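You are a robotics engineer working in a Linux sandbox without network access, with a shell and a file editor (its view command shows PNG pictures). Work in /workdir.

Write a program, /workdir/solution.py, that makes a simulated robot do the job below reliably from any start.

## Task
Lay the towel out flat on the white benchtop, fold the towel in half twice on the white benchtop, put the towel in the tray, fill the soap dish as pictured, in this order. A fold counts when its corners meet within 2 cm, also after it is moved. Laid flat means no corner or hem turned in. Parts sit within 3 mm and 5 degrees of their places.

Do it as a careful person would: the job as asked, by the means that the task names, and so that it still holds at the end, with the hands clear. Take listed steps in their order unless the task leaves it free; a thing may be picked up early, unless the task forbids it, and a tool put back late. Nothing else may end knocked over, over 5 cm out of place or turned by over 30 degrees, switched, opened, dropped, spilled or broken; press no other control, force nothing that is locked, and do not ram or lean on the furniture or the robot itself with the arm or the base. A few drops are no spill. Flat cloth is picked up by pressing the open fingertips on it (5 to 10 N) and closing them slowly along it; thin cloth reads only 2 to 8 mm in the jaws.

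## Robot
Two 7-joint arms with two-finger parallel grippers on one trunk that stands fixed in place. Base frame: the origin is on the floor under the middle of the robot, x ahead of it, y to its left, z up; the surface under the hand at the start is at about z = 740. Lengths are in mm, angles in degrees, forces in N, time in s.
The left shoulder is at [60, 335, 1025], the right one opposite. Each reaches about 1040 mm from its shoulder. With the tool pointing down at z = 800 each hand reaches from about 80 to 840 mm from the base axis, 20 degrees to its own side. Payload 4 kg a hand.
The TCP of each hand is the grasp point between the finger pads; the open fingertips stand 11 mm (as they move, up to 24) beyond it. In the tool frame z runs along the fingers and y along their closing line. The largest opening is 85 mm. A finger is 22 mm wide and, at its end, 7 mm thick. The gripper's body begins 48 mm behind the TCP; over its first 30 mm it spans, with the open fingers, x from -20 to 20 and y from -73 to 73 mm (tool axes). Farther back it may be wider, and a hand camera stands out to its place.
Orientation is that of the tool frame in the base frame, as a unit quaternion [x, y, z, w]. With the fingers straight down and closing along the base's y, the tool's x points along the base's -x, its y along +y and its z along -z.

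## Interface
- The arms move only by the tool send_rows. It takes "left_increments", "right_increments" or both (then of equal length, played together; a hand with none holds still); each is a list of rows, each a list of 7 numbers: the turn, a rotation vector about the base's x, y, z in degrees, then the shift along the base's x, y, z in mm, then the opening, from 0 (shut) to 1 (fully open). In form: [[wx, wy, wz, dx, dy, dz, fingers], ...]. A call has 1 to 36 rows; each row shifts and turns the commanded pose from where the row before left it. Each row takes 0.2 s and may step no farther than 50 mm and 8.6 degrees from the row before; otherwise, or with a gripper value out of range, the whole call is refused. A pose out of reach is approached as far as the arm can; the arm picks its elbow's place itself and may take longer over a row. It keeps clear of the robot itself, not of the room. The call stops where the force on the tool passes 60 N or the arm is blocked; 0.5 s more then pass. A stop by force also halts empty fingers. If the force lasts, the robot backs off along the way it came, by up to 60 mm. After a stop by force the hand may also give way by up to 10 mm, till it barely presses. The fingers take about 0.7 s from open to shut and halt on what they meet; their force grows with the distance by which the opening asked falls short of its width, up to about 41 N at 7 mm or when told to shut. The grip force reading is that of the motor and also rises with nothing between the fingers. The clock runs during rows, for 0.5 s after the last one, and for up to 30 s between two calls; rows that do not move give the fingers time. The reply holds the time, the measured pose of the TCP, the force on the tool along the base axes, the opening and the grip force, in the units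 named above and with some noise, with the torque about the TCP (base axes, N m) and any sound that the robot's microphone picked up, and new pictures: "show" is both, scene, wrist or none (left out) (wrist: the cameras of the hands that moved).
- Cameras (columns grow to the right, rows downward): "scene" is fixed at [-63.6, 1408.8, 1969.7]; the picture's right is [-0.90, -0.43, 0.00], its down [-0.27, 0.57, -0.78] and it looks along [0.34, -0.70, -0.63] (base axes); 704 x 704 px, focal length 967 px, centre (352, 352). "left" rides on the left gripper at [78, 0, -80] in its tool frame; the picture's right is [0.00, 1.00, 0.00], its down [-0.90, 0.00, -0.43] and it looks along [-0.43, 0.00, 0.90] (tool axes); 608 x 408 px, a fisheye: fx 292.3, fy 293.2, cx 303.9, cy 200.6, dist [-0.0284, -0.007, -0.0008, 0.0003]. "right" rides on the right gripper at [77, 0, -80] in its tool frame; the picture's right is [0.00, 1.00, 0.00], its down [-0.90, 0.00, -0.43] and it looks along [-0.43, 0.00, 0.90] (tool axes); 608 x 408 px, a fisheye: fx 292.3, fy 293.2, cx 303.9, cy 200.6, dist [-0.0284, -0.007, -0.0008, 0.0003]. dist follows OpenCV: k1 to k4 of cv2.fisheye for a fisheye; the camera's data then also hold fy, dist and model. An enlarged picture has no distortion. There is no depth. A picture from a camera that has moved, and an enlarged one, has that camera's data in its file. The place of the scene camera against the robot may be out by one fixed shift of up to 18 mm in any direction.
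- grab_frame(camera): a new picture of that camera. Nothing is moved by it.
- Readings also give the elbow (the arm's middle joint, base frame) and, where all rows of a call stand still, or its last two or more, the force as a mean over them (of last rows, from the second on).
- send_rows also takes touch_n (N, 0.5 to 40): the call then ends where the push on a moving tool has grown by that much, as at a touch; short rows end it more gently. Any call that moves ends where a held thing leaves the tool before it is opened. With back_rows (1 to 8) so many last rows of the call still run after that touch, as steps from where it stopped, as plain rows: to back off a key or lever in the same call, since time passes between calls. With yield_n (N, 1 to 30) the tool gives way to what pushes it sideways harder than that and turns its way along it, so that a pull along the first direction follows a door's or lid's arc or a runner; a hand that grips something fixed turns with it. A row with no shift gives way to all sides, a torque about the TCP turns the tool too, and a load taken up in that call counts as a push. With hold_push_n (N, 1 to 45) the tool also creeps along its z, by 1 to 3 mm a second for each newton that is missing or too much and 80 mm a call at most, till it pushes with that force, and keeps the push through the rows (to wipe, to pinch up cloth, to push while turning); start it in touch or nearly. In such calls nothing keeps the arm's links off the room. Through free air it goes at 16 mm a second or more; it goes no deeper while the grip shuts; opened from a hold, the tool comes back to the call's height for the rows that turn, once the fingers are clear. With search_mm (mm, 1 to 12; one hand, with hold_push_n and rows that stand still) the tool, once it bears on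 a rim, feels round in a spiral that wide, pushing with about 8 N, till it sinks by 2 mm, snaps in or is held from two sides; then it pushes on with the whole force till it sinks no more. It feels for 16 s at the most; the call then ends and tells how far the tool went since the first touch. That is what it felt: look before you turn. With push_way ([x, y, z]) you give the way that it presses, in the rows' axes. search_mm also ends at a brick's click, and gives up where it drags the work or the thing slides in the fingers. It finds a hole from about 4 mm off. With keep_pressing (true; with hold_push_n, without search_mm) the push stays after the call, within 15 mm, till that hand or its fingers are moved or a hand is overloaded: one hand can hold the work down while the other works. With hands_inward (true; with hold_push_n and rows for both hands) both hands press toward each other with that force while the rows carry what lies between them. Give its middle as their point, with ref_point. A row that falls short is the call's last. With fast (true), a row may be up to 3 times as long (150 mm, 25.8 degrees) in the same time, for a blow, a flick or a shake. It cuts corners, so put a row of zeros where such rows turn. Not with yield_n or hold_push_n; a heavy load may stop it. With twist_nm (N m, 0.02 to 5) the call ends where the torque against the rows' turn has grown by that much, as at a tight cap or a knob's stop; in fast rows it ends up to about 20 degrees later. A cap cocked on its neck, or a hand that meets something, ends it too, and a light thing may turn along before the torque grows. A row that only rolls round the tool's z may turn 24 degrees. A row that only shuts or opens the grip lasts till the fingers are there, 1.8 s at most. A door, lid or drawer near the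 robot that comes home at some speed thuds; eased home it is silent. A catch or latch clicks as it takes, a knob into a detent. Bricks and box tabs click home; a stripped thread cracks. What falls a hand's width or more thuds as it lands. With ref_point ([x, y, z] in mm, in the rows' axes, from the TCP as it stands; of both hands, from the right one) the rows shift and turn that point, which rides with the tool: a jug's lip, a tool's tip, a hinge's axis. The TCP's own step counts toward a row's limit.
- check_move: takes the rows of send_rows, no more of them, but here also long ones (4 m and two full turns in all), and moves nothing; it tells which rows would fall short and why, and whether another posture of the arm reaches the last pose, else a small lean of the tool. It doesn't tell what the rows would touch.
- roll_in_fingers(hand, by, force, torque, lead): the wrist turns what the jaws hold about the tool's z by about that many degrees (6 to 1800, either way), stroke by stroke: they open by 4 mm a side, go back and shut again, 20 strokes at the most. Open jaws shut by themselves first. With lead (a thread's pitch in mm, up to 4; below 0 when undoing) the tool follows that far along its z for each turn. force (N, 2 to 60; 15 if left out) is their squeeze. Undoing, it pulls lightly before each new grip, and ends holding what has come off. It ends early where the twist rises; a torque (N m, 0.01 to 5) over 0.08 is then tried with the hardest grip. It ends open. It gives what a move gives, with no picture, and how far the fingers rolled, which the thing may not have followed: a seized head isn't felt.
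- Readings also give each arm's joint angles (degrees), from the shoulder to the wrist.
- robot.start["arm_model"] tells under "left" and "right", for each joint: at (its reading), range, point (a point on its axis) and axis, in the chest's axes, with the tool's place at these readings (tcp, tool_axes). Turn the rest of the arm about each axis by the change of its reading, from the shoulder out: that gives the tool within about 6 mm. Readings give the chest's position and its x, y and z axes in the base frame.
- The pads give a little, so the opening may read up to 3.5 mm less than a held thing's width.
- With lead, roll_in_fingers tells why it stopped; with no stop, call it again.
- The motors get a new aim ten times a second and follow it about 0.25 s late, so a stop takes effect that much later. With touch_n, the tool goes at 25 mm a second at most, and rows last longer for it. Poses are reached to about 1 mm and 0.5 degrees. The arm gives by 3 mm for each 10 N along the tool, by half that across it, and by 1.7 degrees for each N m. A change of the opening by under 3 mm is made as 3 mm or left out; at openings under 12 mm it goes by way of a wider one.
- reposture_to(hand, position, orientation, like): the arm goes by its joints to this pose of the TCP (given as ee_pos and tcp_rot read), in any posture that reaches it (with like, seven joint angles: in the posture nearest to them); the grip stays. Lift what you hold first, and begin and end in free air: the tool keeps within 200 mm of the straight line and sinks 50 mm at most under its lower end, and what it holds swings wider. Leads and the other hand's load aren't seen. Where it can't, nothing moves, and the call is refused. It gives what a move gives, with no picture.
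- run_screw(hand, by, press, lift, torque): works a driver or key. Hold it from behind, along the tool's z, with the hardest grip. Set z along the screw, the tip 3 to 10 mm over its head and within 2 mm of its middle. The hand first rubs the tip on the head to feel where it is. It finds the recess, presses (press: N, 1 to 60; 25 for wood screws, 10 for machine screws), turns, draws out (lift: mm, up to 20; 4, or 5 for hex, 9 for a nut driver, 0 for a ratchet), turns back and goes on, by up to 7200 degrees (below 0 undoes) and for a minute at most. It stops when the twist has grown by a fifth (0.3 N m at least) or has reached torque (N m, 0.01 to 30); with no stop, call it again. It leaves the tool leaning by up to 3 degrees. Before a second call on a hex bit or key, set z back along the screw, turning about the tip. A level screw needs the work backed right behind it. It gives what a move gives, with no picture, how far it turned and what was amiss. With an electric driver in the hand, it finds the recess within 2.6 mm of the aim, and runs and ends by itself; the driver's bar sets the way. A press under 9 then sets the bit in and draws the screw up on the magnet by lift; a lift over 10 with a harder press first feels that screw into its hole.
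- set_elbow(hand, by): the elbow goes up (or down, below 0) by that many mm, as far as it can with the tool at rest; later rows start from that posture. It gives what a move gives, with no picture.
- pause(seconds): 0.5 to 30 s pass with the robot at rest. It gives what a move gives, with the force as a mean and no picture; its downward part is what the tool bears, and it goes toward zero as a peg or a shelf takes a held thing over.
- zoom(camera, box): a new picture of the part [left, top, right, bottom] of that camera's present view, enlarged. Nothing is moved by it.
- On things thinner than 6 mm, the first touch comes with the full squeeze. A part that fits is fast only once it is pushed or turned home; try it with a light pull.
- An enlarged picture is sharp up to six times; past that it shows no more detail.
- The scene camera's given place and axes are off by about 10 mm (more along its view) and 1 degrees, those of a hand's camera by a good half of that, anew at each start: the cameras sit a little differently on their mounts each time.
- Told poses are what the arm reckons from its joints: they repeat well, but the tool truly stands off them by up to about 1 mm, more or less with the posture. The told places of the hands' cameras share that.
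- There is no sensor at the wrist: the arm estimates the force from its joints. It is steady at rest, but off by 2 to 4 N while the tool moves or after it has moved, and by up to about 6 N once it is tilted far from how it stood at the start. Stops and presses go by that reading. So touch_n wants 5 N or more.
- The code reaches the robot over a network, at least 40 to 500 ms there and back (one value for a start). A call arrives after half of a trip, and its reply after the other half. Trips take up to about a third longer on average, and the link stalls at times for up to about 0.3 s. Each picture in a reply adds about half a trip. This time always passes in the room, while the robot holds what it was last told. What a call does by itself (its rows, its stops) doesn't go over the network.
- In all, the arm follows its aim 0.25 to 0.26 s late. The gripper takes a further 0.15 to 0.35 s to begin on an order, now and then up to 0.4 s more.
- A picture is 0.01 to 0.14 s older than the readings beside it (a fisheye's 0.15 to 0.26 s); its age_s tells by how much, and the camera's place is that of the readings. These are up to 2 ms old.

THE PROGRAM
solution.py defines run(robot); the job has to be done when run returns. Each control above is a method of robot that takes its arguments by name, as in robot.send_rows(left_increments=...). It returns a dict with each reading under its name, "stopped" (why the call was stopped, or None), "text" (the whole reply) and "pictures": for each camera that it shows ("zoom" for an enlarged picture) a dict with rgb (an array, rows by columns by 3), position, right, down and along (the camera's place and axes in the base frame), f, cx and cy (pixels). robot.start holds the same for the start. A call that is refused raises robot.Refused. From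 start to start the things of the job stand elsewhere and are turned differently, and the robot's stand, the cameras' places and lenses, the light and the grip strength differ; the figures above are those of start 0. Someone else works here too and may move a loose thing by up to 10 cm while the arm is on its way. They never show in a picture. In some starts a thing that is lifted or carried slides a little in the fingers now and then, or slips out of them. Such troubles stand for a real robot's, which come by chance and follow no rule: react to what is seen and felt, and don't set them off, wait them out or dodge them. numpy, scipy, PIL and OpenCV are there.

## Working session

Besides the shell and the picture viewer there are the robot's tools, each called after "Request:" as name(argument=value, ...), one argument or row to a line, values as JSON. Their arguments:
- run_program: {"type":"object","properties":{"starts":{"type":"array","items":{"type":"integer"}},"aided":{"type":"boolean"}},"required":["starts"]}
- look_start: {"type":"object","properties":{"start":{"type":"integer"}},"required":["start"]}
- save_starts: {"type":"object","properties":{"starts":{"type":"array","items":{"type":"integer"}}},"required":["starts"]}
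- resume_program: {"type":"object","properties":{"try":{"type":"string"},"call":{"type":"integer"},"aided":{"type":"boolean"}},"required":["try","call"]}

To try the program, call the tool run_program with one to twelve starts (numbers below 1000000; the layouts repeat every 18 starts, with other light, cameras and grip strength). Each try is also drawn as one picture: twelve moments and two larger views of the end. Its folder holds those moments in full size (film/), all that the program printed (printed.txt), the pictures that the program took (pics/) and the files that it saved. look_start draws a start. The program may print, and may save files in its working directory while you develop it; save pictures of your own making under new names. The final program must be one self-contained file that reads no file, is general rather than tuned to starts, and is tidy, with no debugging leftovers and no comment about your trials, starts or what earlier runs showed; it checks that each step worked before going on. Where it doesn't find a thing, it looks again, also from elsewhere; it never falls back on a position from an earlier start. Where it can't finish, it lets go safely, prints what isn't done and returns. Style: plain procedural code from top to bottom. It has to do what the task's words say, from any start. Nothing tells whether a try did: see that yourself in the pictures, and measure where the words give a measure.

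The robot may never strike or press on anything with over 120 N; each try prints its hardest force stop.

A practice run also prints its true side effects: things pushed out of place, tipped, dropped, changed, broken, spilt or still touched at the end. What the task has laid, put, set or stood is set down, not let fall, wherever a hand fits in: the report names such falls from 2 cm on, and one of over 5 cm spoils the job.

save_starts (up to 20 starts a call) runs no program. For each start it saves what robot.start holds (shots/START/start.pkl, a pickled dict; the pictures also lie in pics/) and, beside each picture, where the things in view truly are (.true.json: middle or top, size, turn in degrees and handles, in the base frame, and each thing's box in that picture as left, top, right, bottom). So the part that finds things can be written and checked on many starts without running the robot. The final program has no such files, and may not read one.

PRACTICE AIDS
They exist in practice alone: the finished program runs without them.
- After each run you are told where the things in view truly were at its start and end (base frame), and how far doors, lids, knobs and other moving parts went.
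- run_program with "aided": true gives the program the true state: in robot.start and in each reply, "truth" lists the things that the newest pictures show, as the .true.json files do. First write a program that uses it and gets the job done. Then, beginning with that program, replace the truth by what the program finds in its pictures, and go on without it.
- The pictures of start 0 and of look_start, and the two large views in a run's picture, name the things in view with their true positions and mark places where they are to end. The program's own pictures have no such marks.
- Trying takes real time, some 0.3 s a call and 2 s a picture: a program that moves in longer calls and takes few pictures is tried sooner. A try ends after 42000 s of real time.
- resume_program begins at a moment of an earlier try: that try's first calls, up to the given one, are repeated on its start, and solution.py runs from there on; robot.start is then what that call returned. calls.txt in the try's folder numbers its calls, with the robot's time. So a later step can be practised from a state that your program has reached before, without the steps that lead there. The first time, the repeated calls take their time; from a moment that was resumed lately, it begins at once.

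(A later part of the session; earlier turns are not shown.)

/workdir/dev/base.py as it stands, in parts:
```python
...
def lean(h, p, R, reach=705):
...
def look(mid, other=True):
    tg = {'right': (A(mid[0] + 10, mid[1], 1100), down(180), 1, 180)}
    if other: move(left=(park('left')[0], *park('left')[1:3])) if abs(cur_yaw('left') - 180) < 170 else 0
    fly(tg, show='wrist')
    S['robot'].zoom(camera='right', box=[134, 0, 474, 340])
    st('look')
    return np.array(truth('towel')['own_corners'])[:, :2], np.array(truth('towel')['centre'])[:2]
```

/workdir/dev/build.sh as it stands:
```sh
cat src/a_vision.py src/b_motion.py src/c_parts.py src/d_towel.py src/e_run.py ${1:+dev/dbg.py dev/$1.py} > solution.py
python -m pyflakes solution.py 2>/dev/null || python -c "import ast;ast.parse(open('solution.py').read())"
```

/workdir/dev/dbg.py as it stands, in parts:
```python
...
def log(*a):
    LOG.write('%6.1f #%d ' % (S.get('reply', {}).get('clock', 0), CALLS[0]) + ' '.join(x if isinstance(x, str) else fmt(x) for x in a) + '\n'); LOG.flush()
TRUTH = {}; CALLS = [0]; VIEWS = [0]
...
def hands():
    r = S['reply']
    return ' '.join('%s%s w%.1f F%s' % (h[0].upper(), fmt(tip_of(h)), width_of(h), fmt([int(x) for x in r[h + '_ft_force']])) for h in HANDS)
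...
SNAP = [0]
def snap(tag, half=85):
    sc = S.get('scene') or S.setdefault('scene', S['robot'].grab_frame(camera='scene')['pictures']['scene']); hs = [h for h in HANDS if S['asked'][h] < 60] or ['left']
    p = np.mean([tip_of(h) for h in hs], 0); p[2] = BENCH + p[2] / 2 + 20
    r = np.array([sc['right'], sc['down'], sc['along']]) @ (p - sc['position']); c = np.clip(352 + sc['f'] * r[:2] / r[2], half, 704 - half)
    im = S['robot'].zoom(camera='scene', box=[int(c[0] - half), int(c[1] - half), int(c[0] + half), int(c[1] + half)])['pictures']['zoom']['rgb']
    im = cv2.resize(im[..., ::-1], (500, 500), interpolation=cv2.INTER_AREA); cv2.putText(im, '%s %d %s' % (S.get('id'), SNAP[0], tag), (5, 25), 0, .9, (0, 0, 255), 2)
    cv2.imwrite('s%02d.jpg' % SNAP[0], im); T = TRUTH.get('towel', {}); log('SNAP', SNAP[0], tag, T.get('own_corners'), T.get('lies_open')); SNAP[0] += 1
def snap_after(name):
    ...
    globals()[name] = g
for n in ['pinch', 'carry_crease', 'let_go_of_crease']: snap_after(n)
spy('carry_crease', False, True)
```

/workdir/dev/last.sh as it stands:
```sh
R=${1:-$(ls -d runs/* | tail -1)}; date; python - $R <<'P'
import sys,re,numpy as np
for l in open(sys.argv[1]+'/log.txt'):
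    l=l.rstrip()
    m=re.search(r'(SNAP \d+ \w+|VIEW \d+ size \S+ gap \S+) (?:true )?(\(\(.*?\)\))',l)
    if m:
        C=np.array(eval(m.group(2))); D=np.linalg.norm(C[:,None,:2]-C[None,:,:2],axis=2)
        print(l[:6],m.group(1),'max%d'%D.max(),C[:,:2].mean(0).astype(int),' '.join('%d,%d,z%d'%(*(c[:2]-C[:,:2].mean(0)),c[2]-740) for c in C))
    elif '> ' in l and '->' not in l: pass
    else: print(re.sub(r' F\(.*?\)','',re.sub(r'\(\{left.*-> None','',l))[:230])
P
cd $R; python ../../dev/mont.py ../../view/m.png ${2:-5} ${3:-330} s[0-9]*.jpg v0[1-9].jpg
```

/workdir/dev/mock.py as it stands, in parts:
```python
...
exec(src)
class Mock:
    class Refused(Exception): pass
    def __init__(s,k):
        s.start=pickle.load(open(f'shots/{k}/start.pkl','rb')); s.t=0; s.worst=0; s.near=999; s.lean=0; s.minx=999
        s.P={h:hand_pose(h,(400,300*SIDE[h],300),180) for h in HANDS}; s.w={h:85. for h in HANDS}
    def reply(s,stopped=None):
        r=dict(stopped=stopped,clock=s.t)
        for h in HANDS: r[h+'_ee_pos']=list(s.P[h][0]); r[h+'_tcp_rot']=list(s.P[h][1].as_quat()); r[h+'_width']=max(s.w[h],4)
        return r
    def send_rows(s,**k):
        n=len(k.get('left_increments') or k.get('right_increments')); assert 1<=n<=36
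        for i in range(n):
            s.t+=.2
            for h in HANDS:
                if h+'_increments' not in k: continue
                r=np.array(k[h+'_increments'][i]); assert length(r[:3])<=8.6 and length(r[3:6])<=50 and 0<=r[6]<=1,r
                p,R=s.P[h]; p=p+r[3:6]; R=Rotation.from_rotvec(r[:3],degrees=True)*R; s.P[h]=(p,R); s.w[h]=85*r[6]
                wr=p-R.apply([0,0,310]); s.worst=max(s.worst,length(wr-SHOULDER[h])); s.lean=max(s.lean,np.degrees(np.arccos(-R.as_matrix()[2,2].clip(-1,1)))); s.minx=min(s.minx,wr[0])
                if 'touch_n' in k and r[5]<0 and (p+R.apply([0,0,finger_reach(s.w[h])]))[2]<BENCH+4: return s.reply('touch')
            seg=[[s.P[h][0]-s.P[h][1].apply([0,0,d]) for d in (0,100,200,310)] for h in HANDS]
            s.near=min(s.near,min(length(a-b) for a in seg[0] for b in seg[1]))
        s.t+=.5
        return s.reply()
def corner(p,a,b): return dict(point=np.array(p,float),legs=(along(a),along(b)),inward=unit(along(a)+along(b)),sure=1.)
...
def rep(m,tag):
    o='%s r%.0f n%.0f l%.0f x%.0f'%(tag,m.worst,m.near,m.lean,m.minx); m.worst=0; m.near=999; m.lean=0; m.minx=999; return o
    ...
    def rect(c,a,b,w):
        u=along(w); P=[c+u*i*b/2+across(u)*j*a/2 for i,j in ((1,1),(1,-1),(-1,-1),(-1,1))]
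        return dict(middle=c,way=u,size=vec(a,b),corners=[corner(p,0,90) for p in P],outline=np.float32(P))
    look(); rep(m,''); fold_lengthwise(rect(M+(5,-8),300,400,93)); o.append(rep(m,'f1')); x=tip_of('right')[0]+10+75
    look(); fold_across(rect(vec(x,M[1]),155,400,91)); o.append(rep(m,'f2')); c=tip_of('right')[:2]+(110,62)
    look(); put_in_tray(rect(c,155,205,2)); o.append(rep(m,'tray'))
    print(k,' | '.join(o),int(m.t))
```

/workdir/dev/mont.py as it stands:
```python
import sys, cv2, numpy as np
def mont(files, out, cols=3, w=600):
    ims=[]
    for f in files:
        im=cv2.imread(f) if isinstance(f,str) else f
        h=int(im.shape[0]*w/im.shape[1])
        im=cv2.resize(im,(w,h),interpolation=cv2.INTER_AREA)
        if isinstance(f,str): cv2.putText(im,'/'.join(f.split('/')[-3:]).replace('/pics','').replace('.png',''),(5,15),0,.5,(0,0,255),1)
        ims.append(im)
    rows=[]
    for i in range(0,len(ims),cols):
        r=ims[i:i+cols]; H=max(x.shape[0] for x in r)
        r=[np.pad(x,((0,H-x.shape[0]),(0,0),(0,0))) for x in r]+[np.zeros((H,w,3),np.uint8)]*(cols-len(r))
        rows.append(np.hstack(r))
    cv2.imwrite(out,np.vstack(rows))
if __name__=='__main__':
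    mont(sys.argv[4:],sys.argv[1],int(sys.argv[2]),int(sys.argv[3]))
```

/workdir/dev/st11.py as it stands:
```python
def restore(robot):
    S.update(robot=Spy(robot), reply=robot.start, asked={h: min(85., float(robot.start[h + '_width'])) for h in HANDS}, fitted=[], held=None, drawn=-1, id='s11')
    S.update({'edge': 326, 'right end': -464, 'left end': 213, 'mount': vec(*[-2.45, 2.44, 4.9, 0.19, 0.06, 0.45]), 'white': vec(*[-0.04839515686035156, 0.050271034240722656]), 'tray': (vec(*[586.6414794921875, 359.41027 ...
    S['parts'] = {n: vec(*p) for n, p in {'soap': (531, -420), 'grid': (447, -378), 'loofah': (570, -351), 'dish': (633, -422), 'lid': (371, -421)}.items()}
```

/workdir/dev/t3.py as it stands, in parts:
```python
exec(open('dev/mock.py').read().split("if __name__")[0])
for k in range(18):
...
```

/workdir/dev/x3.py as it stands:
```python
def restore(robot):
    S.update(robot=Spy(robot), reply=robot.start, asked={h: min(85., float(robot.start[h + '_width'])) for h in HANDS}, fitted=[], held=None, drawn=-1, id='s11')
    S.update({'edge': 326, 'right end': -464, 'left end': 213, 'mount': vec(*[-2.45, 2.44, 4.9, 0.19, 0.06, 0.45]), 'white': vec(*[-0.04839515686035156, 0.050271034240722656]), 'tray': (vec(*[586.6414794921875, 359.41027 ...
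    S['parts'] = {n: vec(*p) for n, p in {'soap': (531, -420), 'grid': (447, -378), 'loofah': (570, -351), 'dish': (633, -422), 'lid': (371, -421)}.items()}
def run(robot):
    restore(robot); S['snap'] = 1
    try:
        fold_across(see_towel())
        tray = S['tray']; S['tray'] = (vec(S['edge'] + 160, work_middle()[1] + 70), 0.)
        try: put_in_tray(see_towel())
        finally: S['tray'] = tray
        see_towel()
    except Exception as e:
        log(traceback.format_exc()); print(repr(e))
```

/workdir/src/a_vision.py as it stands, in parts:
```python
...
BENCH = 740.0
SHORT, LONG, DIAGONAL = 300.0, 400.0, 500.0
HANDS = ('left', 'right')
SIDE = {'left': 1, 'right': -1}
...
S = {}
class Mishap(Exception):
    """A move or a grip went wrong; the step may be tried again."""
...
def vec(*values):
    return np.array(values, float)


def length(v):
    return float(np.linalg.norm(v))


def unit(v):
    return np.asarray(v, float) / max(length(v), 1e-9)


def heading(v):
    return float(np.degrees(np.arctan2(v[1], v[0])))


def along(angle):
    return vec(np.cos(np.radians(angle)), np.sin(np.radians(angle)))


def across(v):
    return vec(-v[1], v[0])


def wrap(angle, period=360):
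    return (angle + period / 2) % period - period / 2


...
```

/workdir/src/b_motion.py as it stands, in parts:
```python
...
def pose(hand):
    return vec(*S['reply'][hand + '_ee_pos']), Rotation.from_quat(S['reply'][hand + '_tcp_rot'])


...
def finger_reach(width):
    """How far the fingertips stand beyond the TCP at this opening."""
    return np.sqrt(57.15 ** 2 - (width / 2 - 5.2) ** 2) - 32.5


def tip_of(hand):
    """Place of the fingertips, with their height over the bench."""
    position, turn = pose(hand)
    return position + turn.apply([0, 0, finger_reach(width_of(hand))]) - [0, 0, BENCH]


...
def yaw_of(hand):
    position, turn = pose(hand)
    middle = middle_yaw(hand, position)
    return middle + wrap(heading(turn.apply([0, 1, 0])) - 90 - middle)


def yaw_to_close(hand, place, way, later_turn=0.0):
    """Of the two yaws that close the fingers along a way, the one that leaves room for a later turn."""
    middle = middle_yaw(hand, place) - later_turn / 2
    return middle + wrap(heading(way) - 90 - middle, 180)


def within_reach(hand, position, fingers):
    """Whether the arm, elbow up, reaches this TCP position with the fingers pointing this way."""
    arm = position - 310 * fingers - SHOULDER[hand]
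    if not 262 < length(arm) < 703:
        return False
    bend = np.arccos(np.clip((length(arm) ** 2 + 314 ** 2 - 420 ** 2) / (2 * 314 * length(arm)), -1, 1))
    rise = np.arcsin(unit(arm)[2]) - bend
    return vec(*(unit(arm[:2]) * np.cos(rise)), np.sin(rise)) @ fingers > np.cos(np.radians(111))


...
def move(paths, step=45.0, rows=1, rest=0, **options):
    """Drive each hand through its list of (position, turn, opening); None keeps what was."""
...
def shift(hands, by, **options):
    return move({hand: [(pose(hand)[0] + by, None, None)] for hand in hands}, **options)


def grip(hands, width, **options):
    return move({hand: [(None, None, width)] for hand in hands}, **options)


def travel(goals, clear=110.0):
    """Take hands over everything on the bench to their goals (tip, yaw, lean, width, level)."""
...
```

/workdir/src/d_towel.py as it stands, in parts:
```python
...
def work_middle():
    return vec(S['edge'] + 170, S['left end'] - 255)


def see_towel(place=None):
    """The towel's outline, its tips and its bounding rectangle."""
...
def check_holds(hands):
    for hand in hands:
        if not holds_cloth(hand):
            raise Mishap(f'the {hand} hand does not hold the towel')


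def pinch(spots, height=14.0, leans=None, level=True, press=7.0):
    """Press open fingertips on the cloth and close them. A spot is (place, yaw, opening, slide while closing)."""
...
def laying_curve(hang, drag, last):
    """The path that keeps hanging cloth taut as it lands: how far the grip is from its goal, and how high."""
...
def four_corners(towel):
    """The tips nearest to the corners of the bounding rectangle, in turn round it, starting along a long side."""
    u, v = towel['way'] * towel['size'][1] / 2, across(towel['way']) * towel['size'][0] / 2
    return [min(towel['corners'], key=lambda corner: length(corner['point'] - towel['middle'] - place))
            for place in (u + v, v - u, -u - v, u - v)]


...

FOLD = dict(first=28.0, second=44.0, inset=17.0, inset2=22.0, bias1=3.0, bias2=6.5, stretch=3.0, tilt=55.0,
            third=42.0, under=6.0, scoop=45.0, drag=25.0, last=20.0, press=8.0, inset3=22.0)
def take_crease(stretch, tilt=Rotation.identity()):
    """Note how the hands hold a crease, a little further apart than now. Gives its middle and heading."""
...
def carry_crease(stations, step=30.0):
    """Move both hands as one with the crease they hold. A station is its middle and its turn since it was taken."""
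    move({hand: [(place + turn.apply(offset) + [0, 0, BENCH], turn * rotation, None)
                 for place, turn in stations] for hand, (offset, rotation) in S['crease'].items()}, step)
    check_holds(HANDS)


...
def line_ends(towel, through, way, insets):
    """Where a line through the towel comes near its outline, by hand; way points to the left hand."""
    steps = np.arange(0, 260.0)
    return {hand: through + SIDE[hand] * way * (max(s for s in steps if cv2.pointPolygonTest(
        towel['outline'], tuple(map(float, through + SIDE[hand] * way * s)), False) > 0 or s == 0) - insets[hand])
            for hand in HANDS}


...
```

```bash
cd /workdir && sh dev/last.sh
```

```text
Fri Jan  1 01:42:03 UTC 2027
 332.5 VIEW 0 size (160,400) gap 13.9 max395 [557 -43] 0,-196,z3 -4,197,z3 2,195,z6 2,-197,z9
 355.0 #7 pinch  L(449,-52.8,11.4) w6.8 R(551,-48.6,8.4) w8.4
 355.0 SNAP 0 pinch max359 [567 -42] 1,-179,z3 -6,180,z3 1,178,z6 4,-179,z9
 359.8 SNAP 1 carry_crease max49 [563 -63] -23,-5,z36 14,1,z39 23,11,z47 -13,-8,z46
 359.8 #10 carry_crease  -> None L(447,-51.2,226) w6.0 R(551,-49.9,224) w8.0
 362.9 SNAP 2 carry_crease max74 [ 555 -279] -31,-19,z58 22,19,z55 28,25,z57 -19,-24,z77
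 362.9 #12 carry_crease  -> None L(447,-266,247) w4.4 R(553,-267,242) w7.2
 368.5 SNAP 3 carry_crease max85 [ 557 -199] -26,-34,z3 18,27,z3 24,34,z7 -15,-27,z17
 368.5 #14 carry_crease  -> None L(447,-60.5,24.2) w4.0 R(553,-54.9,18.6) w6.4
 373.0 SNAP 4 let_go_of_crease max87 [ 557 -201] -27,-35,z3 18,27,z3 24,34,z7 -16,-27,z16
 382.1 VIEW 1 size (193,196) gap 30.4 max87 [ 557 -201] -27,-35,z3 18,27,z3 24,34,z7 -16,-27,z16
 395.0 #25 touch {left:(0.19,18.6,-3.3) right:(0.83,20.6,-3.8)}
 396.6 SNAP 5 under max87 [ 557 -201] -27,-35,z3 18,27,z3 24,34,z7 -16,-27,z16
 400.5 #28 gripped L(551,-58.1,8.1) w7.2 R(444,-57.2,11.0) w8.4
 400.5 SNAP 6 grip max79 [ 558 -197] -25,-32,z3 17,24,z3 23,30,z7 -14,-23,z22
 404.6 SNAP 7 carry_crease max74 [ 564 -141] -33,-20,z62 25,18,z53 25,25,z53 -16,-23,z88
 404.6 #31 carry_crease  -> None L(553,-126,236) w6.8 R(441,-126,239) w8.0
 409.1 SNAP 8 carry_crease max78 [607  92] 17,-40,z62 -15,28,z52 -22,26,z52 19,-15,z91
 409.1 #33 carry_crease  -> None L(587,84.3,236) w6.8 R(585,-26.8,238) w7.6
 414.3 SNAP 9 carry_crease max67 [553  92] 4,-39,z38 13,25,z3 -1,27,z3 -16,-12,z25
 414.3 #35 carry_crease  -> None L(393,82.5,22.6) w6.0 R(395,-27.2,25.6) w7.2
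 418.7 SNAP 10 let_go_of_crease max67 [552  92] 4,-39,z37 13,25,z3 -1,27,z3 -15,-12,z24
 429.3 VIEW 2 size (192,210) gap 31.1 max67 [552  92] 4,-39,z37 13,25,z3 -1,27,z3 -15,-12,z24
```

View /workdir/view/m.png

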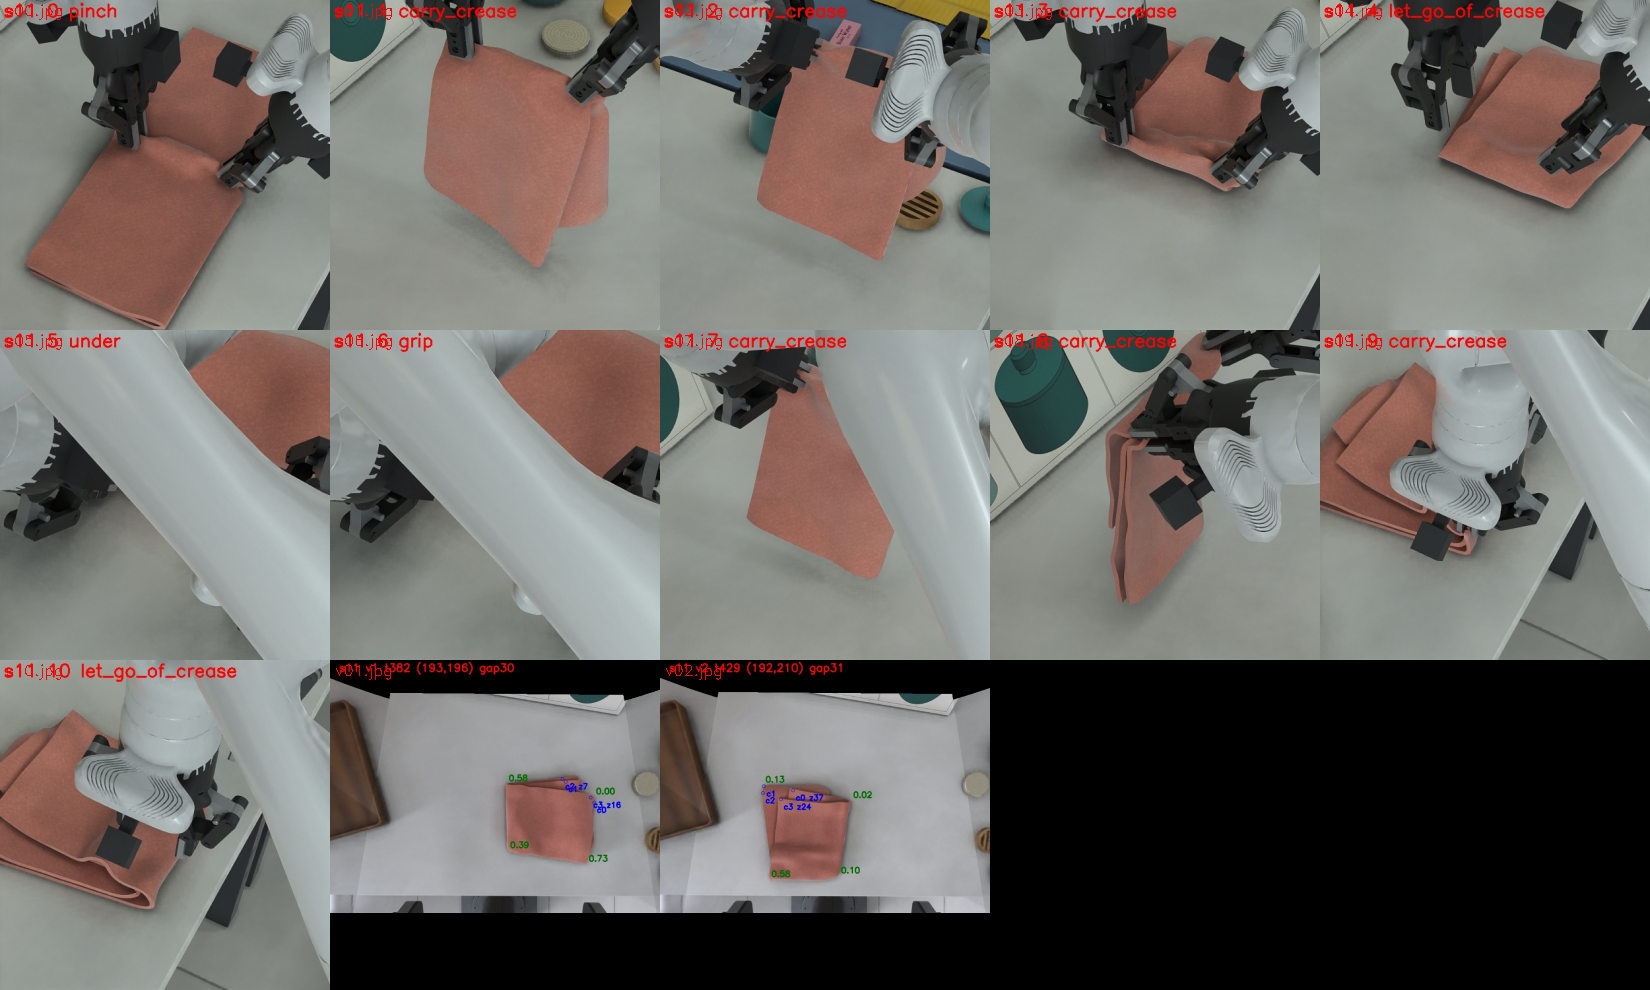

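```bash
cd /workdir && sed -i 's/bias2=6.5,/bias2=0.0,/; s/second=44.0/second=42.0/' src/d_towel.py && cat > dev/x3b.py <<'E'
def tell(tag):
    T = S['robot'].zoom(camera='scene', box=[200, 200, 500, 500]); log('SNAP 0', tag, TRUTH['towel']['own_corners'], hands())
def land(end, way, hang, last, t0, t1, drag=25, spin=0):
    def station(back, height):
        t = t1 + (t0 - t1) * min(1, back / hang)
        return vec(*(end - way * back), height), Rotation.from_rotvec(vec(*across(way), 0) * t, degrees=True)
    carry_crease([station(hang + drag, hang + 50)], 40)
    carry_crease([station(back, height) for back, height in laying_curve(hang, drag, last)], 25)
def run(robot):
    restore(robot)
    try:
        towel = see_towel()
        outward = across(towel['way']) * np.sign(across(towel['way'])[0]); draw = across(outward)
        places = line_ends(towel, towel['middle'], -outward, dict.fromkeys(HANDS, 22))
        pinch({hand: (places[hand], 180 + heading(outward), 42, vec(0, 0)) for hand in HANDS}, 20, {'right': outward * 9, 'left': outward * -28})
        middle = take_crease(3)[0]; end = vec(middle[0], -110)
        carry_crease([(vec(*middle, LONG / 2 + 30), Rotation.identity())], 30); tell('hang')
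        land(end, draw, 185, 20, 50, 50); tell('keep50'); snap('keep50')
        for t in (35, 20, 0):
            carry_crease([(vec(*end, 22), Rotation.from_rotvec(vec(*across(draw), 0) * t, degrees=True))]); tell('untilt%d' % t)
        carry_crease([(vec(*(end - draw * 100), LONG / 2 + 30), Rotation.identity())], 30); tell('hang')
        land(end, draw, 185, 24, 0, 0); tell('vertical'); snap('vertical')
        move({hand: [(pose(hand)[0] + vec(*(draw * 16), 0), None, 40)] for hand in HANDS}, rows=5, rest=1); tell('open')
        for k in range(4):
            shift(HANDS, vec(*(draw * 10), -2.5), step=5); tell('iron%d' % k); snap('iron%d' % k, 60)
        shift(HANDS, vec(*(draw * 8), 70), step=20); tell('free'); snap('free')
    except Exception as e:
        log(traceback.format_exc()); print(repr(e))
E
sed -i "s/^spy('carry_crease', False, True)//" dev/dbg.py
sed -i "s/        print(l\[:6\],m.group(1),'max%d'%D.max(),C\[:,:2\].mean(0).astype(int),' '.join('%d,%d,z%d'%(\*(c\[:2\]-C\[:,:2\].mean(0)),c\[2\]-740) for c in C))/        print(l[:6],m.group(1),'max%d'%D.max(),C[:,:2].mean(0).astype(int),' '.join('%d,%d,z%d'%(*(c[:2]-C[:,:2].mean(0)),c[2]-740) for c in C),*re.findall(r'([\\\\d.]+\\\\) w[\\\\d.]+)',l))/" dev/last.sh
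cat dev/st11.py dev/x3b.py > dev/x3.py; sh dev/build.sh x3; grep findall dev/last.sh
```

```text
        print(l[:6],m.group(1),'max%d'%D.max(),C[:,:2].mean(0).astype(int),' '.join('%d,%d,z%d'%(*(c[:2]-C[:,:2].mean(0)),c[2]-740) for c in C),*re.findall(r'([\d.]+\) w[\d.]+)',l))
```

Request:
resume_program(
  try="013_start11",
  call=140,
  aided=true,
)

```text
start 11: the program ran to its end; ended at 373 s after 25 calls; force stops 0; side effects: wash towel is still touched; picture: runs/018_start11/film.png
truly, at the start (base frame, mm): towel middle [555.0, 72.0, 761.0], its own corners [[643.0, 117.0, 743.0], [581.0, -25.0, 743.0], [592.0, -16.0, 764.0], [519.0, 190.0, 743.0]], 28% lying open; white benchtop top [700.0, 60.0, 740.0], turned -90.0 degrees; wash tray top [580.0, 362.0, 746.0], turned -74.0 degrees; soap dish middle [647.0, -149.0, 765.0], turned -49.0 degrees; drain grid middle [446.0, -382.0, 746.0], turned 83.0 degrees; loofah pad middle [646.0, -265.0, 745.0], turned -111.0 degrees; round soap middle [506.0, -307.0, 748.0], turned 96.0 degrees; dish lid middle [531.0, -204.0, 754.0], turned -37.0 degrees; tray middle [580.0, 362.0, 754.0], turned -74.0 degrees
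truly, at the end (base frame, mm): towel middle [487.0, -322.0, 871.0], its own corners [[531.0, -329.0, 763.0], [539.0, -318.0, 761.0], [548.0, -314.0, 773.0], [541.0, -337.0, 772.0]], 8% lying open; white benchtop top [700.0, 60.0, 740.0], turned -90.0 degrees; wash tray top [580.0, 362.0, 746.0], turned -74.0 degrees; soap dish middle [635.0, -422.0, 765.0], turned -50.0 degrees; drain grid middle [446.0, -382.0, 746.0], turned 83.0 degrees; loofah pad middle [571.0, -350.0, 745.0], turned -110.0 degrees; round soap middle [532.0, -422.0, 748.0], turned 96.0 degrees; dish lid middle [372.0, -422.0, 754.0], turned -37.0 degrees; peel carton middle [550.0, -610.0, 749.0], turned -100.0 degrees; rosewater carton middle [640.0, -615.0, 749.0], turned -86.0 degrees; turmeric carton middle [450.0, -615.0, 749.0], turned -82.0 degrees; soap leaflet middle [852.0, -96.0, 873.0], turned -99.0 degrees
Mishap('the left hand did not get there: out of reach')
```

```bash
cd /workdir && sh dev/last.sh "" 4 380
```

```text
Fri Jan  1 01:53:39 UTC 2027
 332.5 VIEW 0 size (160,400) gap 14.0 max395 [557 -43] 0,-196,z3 -4,197,z3 2,195,z6 2,-197,z9
 349.2 #7 pinch  L(448,-45.1,9.4) w7.6 R(552,-41.9,7.0) w8.0
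 351.7 SNAP 0 hang max26 [563 -42] -5,-9,z38 -2,7,z39 4,13,z48 3,-12,z48 228) w7.2 225) w8.0
 358.7 SNAP 0 keep50 max29 [ 564 -292] -13,-7,z10 1,-3,z3 9,11,z3 3,0,z17 23.3) w6.4 18.2) w7.2
 358.7 SNAP 0 keep50 max29 [ 564 -292] -13,-7,z10 1,-3,z3 9,11,z3 3,0,z17
 362.2 SNAP 0 untilt35 max29 [ 564 -290] -13,-7,z10 1,-2,z3 9,11,z3 2,0,z17 23.8) w6.0 19.7) w6.8
 364.2 SNAP 0 untilt20 max29 [ 566 -286] -13,-7,z10 1,-2,z3 8,11,z3 2,0,z17 23.7) w6.0 20.8) w6.8
 366.6 SNAP 0 untilt0 max29 [ 567 -282] -13,-7,z10 1,-2,z3 9,11,z3 3,-1,z18 24.1) w5.6 20.5) w6.4
 369.7 SNAP 0 hang max26 [ 564 -182] -11,-5,z37 1,11,z40 10,8,z49 0,-13,z47 229) w5.6 228) w6.4
 373.2 #23 Traceback (most recent call last):
  File "solution.py", line 1257, in run
    land(end, draw, 185, 24, 0, 0); tell('vertical'); snap('vertical')
    ~~~~^^^^^^^^^^^^^^^^^^^^^^^^^^
  File "solution.py", line 1243, in land
    carry_crease([station(back, height) for back, height in laying_curve(hang, drag, last)], 25)
    ~~~~~~~~~~~~^^^^^^^^^^^^^^^^^^^^^^^^^^^^^^^^^^^^^^^^^^^^^^^^^^^^^^^^^^^^^^^^^^^^^^^^^^^^^^^^
  File "solution.py", line 1226, in g
    r = f(*a, **k)
  File "solution.py", line 1035, in carry_crease
    move({hand: [(place + turn.apply(offset) + [0, 0, BENCH], turn * rotation, None)
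    ~~~~^^^^^^^^^^^^^^^^^^^^^^^^^^^^^^^^^^^^^^^^^^^^^^^^^^^^^^^^^^^^^^^^^^^^^^^^^^^^
                 for place, turn in stations] for hand, (offset, rotation) in S['crease'].items()}, step)
                 ^^^^^^^^^^^^^^^^^^^^^^^^^^^^^^^^^^^^^^^^^^^^^^^^^^^^^^^^^^^^^^^^^^^^^^^^^^^^^^^^^^^^^^^^
  File "solution.py", line 384, in move
    raise Mishap(f"the {hand} hand did not get there: {S['reply']['stopped'] or 'out of reach'}")
<run_path>.Mishap: the left hand did not get there: out of reach
[ WARN:0@0.015] global loadsave.cpp:275 findDecoder imread_('v0[1-9].jpg'): can't open/read file: check file path/integrity
Traceback (most recent call last):
  File "/workdir/runs/018_start11/../../dev/mont.py", line 17, in <module>
    mont(sys.argv[4:],sys.argv[1],int(sys.argv[2]),int(sys.argv[3]))
    ~~~~^^^^^^^^^^^^^^^^^^^^^^^^^^^^^^^^^^^^^^^^^^^^^^^^^^^^^^^^^^^^
  File "/workdir/runs/018_start11/../../dev/mont.py", line 6, in mont
    h=int(im.shape[0]*w/im.shape[1])
          ^^^^^^^^
AttributeError: 'NoneType' object has no attribute 'shape'
```

View /workdir/view/m.png

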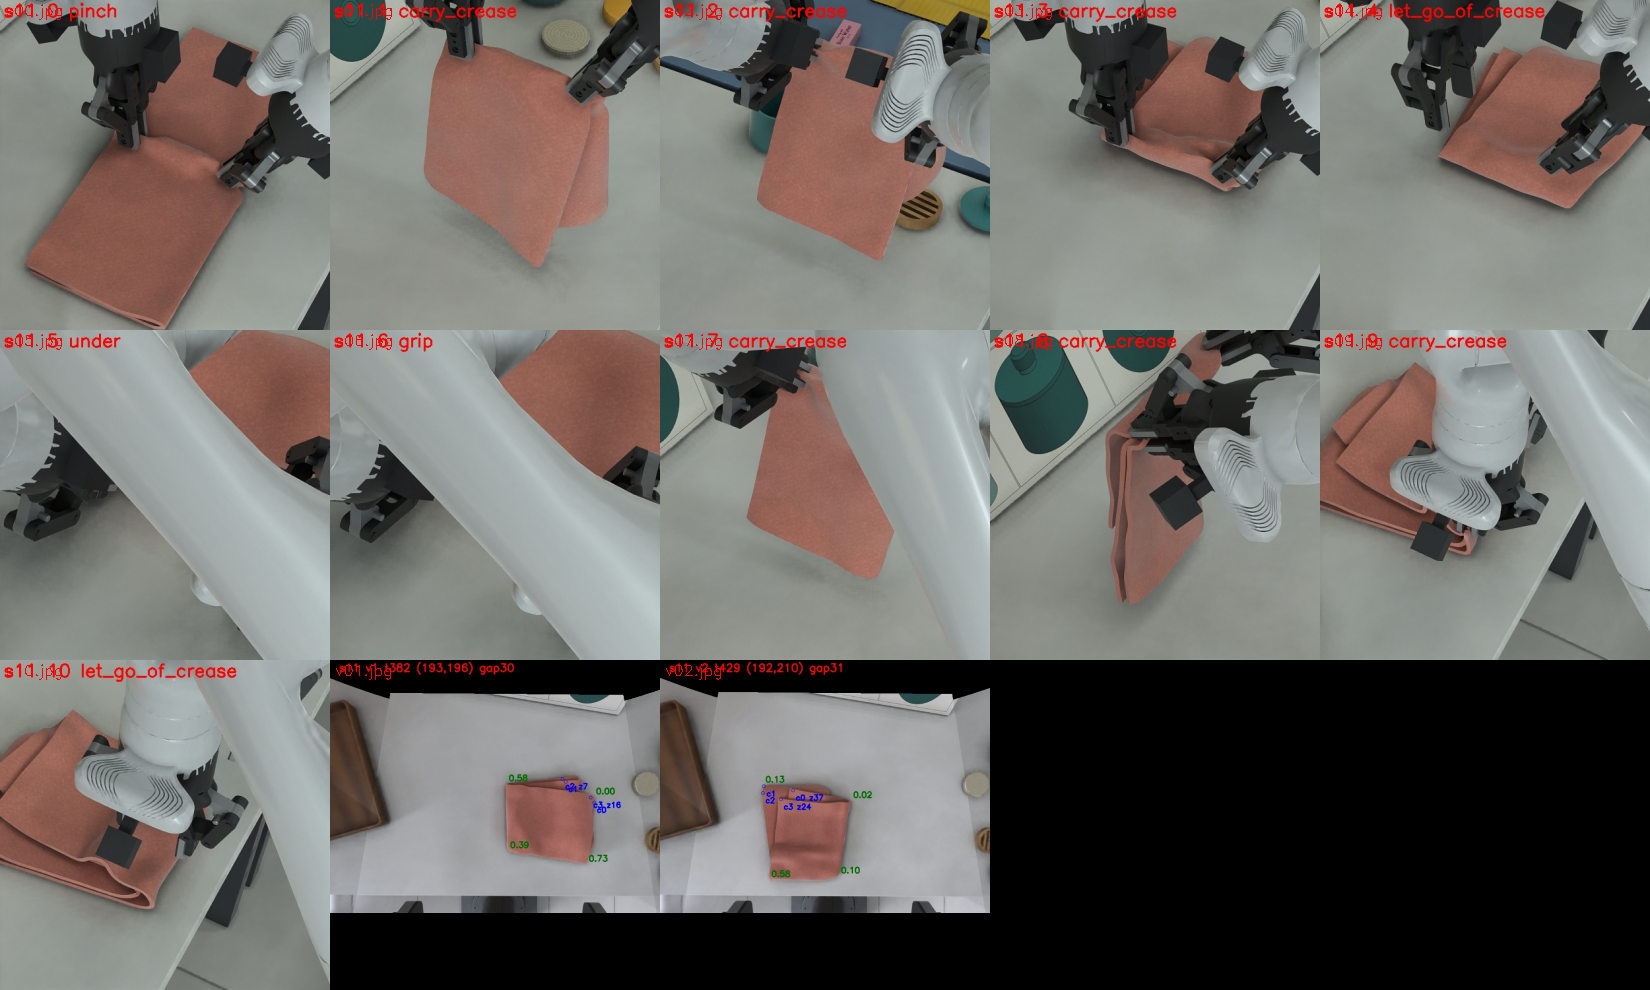

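```bash
cd /workdir && sed -i 's/ s\[0-9\]\*.jpg v0\[1-9\].jpg/ $(ls s[0-9]*.jpg v0[1-9].jpg 2>\/dev\/null)/' dev/last.sh && python - <<'E'
s=open('src/d_towel.py').read()
i=s.index("FOLD = dict(")
s=s[:i]+'''FOLD = dict(first=28.0, second=42.0, third=42.0, inset=17.0, inset2=22.0, inset3=22.0, stretch=3.0,
            tilt1=75.0, tilt2=75.0, tilt3=75.0, under=13.0, scoop=50.0)


def crease_pose(hand, point, way, yaw, tilt, lean, width=0.0):
    """TCP pose with the fingertips at point. The wrist leads along way by tilt and leans across it by lean.

    The hand tilts otherwise, or leans further, only as far as it must to reach.
    """
    further = 1 if lean > 0 else -1
    upright = Rotation.from_euler('yz', [180, yaw], degrees=True)
    for less, more in sorted(((a, b) for a in range(-20, 96, 4) for b in range(0, 46 - int(abs(lean)), 3)),
                             key=lambda change: abs(change[0]) + 0.7 * change[1]):
        turn = (Rotation.from_rotvec(vec(*across(way), 0) * (tilt - less), degrees=True)
                * Rotation.from_rotvec(vec(*way, 0) * -(lean + further * more), degrees=True) * upright)
        position = point + [0, 0, BENCH] - turn.apply([0, 0, finger_reach(width)])
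        if within_reach(hand, position, turn.apply([0, 0, 1])):
            return position, turn
    raise Mishap(f'the {hand} hand cannot reach {point.round()}')


def take_crease(way, leans, stretch=0.0):
    """Note how the hands hold a crease that is to be drawn along way. Gives the crease's middle."""
    middle = (tip_of('left') + tip_of('right'))[:2] / 2
    S['crease'] = {}
    for hand in HANDS:
        aside = (tip_of(hand)[:2] - middle) @ across(way)
        yaw = 90 + 180 * round(wrap(yaw_of(hand) - heading(way) - 90) / 180)
        S['crease'][hand] = aside + np.sign(aside) * stretch / 2, yaw, np.sign(aside) * leans[hand]
    return middle


def carry_crease(stations, step=30.0):
    """Move both hands with the crease they hold. A station is its middle, height, way and tilt."""
    move({hand: [(*crease_pose(hand, vec(*(place + across(way) * aside), height), way, heading(way) + yaw, tilt, lean), None)
                 for place, height, way, tilt in stations] for hand, (aside, yaw, lean) in S['crease'].items()}, step)
    check_holds(HANDS)


def lay_crease(end, way, hang, last, tilt, drag=25.0):
    """Lay down what hangs from the crease, drawing it along way till the crease lies at end, and let go.

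    The wrists lead as the cloth lands: then its layers bend little, and do not shift on each other.
    """
    carry_crease([(end - way * (hang + drag), hang + 50, way, tilt)], 30)
    carry_crease([(end - way * back, height, way, np.interp(height, (20, 70), (50, tilt)))
                  for back, height in laying_curve(hang, drag, last)], 25)
    grip(HANDS, 24, rows=3, rest=1)
    move({hand: [(pose(hand)[0] + vec(*(way * 22), 8), None, None), (pose(hand)[0] + vec(*(way * 45), 90), None, 42)]
          for hand in HANDS}, 20)


def line_ends(towel, through, way, inset):
    """Where a line through the towel comes within inset of its outline, by hand; way points to the left hand."""
    steps = np.arange(0, 260.0)
    return {hand: through + SIDE[hand] * way * (max(s for s in steps if cv2.pointPolygonTest(
        towel['outline'], tuple(map(float, through + SIDE[hand] * way * s)), False) > 0 or s == 0) - inset)
            for hand in HANDS}


def fold_lengthwise(towel):
    """Pinch both ends of the long middle line, so that the halves hang together, and lay them down."""
    a, b, c, d = (corner['point'] for corner in four_corners(towel))
    line = unit(a + d - b - c) * np.sign((a + d - b - c)[1])
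    places = line_ends(towel, (a + b + c + d) / 4, line, FOLD['inset'])
    pinch({hand: (places[hand], yaw_to_close(hand, places[hand], across(line), 90 - heading(line)), FOLD['first'], vec(0, 0))
           for hand in HANDS})
    middle = take_crease(across(line), dict.fromkeys(HANDS, 0.01))
    carry_crease([(middle, SHORT / 2 + 35, across(line), 0)], 20)
    end = vec(max(S['edge'] + 35, min(S['edge'] + 130, 425)), work_middle()[1])
    lay_crease(end, vec(-1, 0), SHORT / 2 - 8, 17, FOLD['tilt1'], 35)


def fold_across(towel):
    """Pinch both sides of the strip's middle, so that its halves hang together, and lay them down."""
    way = towel['way'] * np.sign(towel['way'][1])
    places = line_ends(towel, towel['middle'], across(way), FOLD['inset2'])
    pinch({hand: (places[hand], 90 + heading(way), FOLD['second'], vec(0, 0)) for hand in HANDS}, 20,
          {'left': across(way) * 28, 'right': across(way) * -9})
    middle = take_crease(way, {'left': 28, 'right': 9}, FOLD['stretch'])
    carry_crease([(middle, LONG / 2 + 30, way, 0)], 25)
    lay_crease(vec(middle[0], S['left end'] - 270), way, LONG / 2 - 10, 20, FOLD['tilt2'])
    move({'left': [(pose('left')[0] + vec(-60, 40, 40), None, None)]})


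def put_in_tray(towel):
    """Take the folded towel by its last crease, from above and below, and lay it along the tray."""
    way = towel['way'] * np.sign(towel['way'][1])
    width, scoop, leans = FOLD['third'], FOLD['scoop'], {'left': 9, 'right': 28}
    edge = line_ends(towel, towel['middle'], way, 0)['left']
    places = line_ends(towel, edge - way * 20, -across(way), FOLD['inset3'])
    down = vec(*(way * np.cos(np.radians(scoop))), -np.sin(np.radians(scoop)))
    goals = {hand: crease_pose(hand, vec(*(places[hand] + way * (20 - FOLD['under'])), 8) - down * width / 2, way,
                               90 + heading(way), scoop, -SIDE[hand] * leans[hand], width) for hand in HANDS}
    travel({hand: (vec(*(places[hand] + way * 60 - across(way) * SIDE[hand] * 60), 100), 90 + heading(way),
                   across(way) * -SIDE[hand] * leans[hand], width, True) for hand in HANDS})
    move({hand: [(position + vec(*way * 25, 50), turn, width), (position + vec(*way * 25, 8), turn, width)]
          for hand, (position, turn) in goals.items()}, 25)
    for hand in HANDS:
        shift([hand], vec(0, 0, -16), step=3, touch_n=6)
    log('touch', {hand: pose(hand)[0] - goals[hand][0] for hand in HANDS})
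    move({hand: [(vec(*goals[hand][0][:2], pose(hand)[0][2] + 1), None, None)] for hand in HANDS}, 6)
    move({hand: [(pose(hand)[0] + down * (width / 2 - 4) + [0, 0, 2.5], None, 0)] for hand in HANDS}, rows=7, rest=2)
    log('gripped', hands())
    start = take_crease(way, leans, FOLD['stretch'])
    middle, bearing = S['tray']
    hang = LONG / 2 - 4
    carry_crease([(start - way * 20, 80, way, scoop), (start - way * 70, hang + 60, way, scoop)], 25)
    goal = middle + along(bearing) * 110
    carry_crease([(start - way * 70 + (goal - start + way * 70) * t, hang + 60, along(heading(way) + wrap(bearing + 180 - heading(way)) * t), scoop)
                  for t in (0.35, 0.7)], 35)
    lay_crease(middle - along(bearing) * 88, -along(bearing), hang, 27, FOLD['tilt3'], 12)
    shift(['left'], vec(0, 120, 30))
'''
open('src/d_towel.py','w').write(s)
s=open('src/b_motion.py').read()
s=s.replace("if not 262 < length(arm) < 703:","if not 256 < length(arm) < 715:")
open('src/b_motion.py','w').write(s)
s=open('dev/dbg.py').read()
s=s.replace("['pinch', 'carry_crease', 'let_go_of_crease']","['carry_crease', 'lay_crease']").replace("T.get('own_corners'), T.get('lies_open')); SNAP","T.get('own_corners'), T.get('lies_open'), hands()); SNAP")
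open('dev/dbg.py','w').write(s)
s=open('dev/mock.py').read()
s=s.replace("class Mock:","def log(*a): pass\ndef hands(): return ''\nclass Mock:")
s=s.replace("c=tip_of('right')[:2]+(110,62)","c=vec(x,S['left end']-365)").replace("rect(c,155,205,2)","rect(c,155,205,92)").replace("x=tip_of('right')[0]+10+75","x=tip_of('right')[0]+45+72")
s=s.replace("    look(); rep(m,'')","    cp=globals().setdefault('cp0',crease_pose); LOGS=[]\n    def crease_pose(hand,point,way,yaw,tilt,lean,width=0.):\n        p,R=cp(hand,point,way,yaw,tilt,lean,width); z=-R.apply([0,0,1])\n        if 60<point[2]<205 and tilt>60: LOGS.append((hand[0],round(np.degrees(np.arctan2(z[:2]@way,z[2]))),round(np.degrees(np.arcsin(z[:2]@across(way))))))\n        return p,R\n    rep0=globals().setdefault('rep0',rep)\n    def rep(m,tag):\n        o=rep0(m,tag)+' '+' '.join('%s%d-%d/%d'%(h,max(t for g,t,l in LOGS if g==h),min(t for g,t,l in LOGS if g==h),max(abs(l) for g,t,l in LOGS if g==h)) for h in 'lr' if LOGS); LOGS.clear(); return o\n    look(); rep(m,'')")
open('dev/mock.py','w').write(s)
E
python dev/mock.py
```

```text
0 f1 r577 n366 l78 x125 l75-74/0 r75-55/42 | f2 r741 n124 l77 x174 l75-75/28 r67-43/9 | tray r741 n120 l77 x219 l75-75/9 r75-75/28 95
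1 f1 r663 n366 l76 x159 l75-70/0 r75-70/27 | f2 r736 n124 l77 x159 l75-75/28 r75-59/9 | tray r736 n124 l77 x237 l75-75/9 r75-75/28 94
2 f1 r573 n365 l77 x124 l75-70/0 r75-70/33 | f2 r725 n124 l77 x124 l75-75/28 r75-59/9 | tray r725 n120 l77 x219 l71-31/9 r75-75/28 94
3 f1 r622 n365 l77 x124 l75-70/0 r75-70/33 | f2 r711 n124 l77 x124 l75-75/28 r75-63/9 | tray r714 n122 l77 x219 l75-75/9 r75-75/28 94
4 f1 r524 n364 l79 x113 l75-70/0 r75-55/45 | f2 r738 n124 l77 x154 l75-75/28 r71-51/9 | tray r738 n123 l77 x176 l75-75/15 r75-75/28 93
5 f1 r524 n365 l78 x54 l75-70/0 r75-70/42 | f2 r682 n124 l77 x54 l75-75/28 r75-67/9 | tray r694 n124 l77 x0 l75-75/27 r75-75/28 93
6 f1 r589 n366 l78 x124 l75-70/0 r75-59/39 | f2 r739 n124 l77 x124 l75-75/28 r71-51/9 | tray r739 n124 l77 x191 l75-75/9 r75-75/28 93
7 f1 r607 n366 l86 x136 l86-55/42 r86-47/0 | f2 r745 n124 l77 x219 l75-75/28 r51-31/9 | tray r745 n121 l77 x219 l75-75/9 r75-75/28 94
8 f1 r577 n365 l78 x125 l75-74/0 r75-55/42 | f2 r741 n124 l77 x174 l75-75/28 r67-43/9 | tray r741 n123 l77 x219 l75-75/9 r75-75/28 94
9 f1 r626 n366 l83 x119 l83-51/45 r79-75/0 | f2 r754 n124 l77 x193 l75-75/28 r47-23/9 | tray r754 n124 l79 x211 l75-75/9 r75-75/43 94
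10 f1 r550 n366 l78 x125 l75-74/0 r75-59/45 | f2 r745 n124 l77 x193 l75-75/28 r63-43/9 | tray r745 n123 l77 x164 l75-75/24 r75-75/28 93
11 f1 r555 n365 l83 x119 l79-75/0 r83-51/45 | f2 r740 n124 l77 x193 l75-75/28 r63-43/9 | tray r740 n121 l77 x174 l75-75/33 r75-75/28 95
12 f1 r588 n365 l77 x124 l75-70/0 r75-70/30 | f2 r707 n124 l77 x124 l75-75/28 r75-63/9 | tray r713 n124 l77 x200 l75-75/9 r75-75/28 94
13 f1 r589 n365 l77 x124 l75-70/0 r75-70/30 | f2 r706 n124 l77 x124 l75-75/28 r75-63/9 | tray r714 n124 l77 x114 l75-75/9 r75-75/28 94
14 f1 r524 n365 l78 x104 l75-70/0 r75-55/42 | f2 r734 n124 l77 x104 l75-75/28 r75-55/9 | tray r734 n122 l77 x199 l75-75/33 r75-75/28 94
15 f1 r603 n365 l79 x125 l75-59/45 r79-75/0 | f2 r745 n124 l77 x193 l75-75/28 r43-23/9 | tray r745 n120 l77 x101 l75-75/27 r75-75/28 92
16 f1 r524 n365 l88 x41 l87-67/0 r87-47/45 | f2 r729 n124 l77 x140 l75-75/28 r71-51/9 | tray r729 n120 l91 x-7 l91-75/45 r75-75/28 96
17 f1 r585 n365 l77 x124 l75-70/0 r75-70/33 | f2 r710 n124 l77 x124 l75-75/28 r75-63/9 | tray r715 n123 l77 x160 l75-75/24 r75-75/28 93
```

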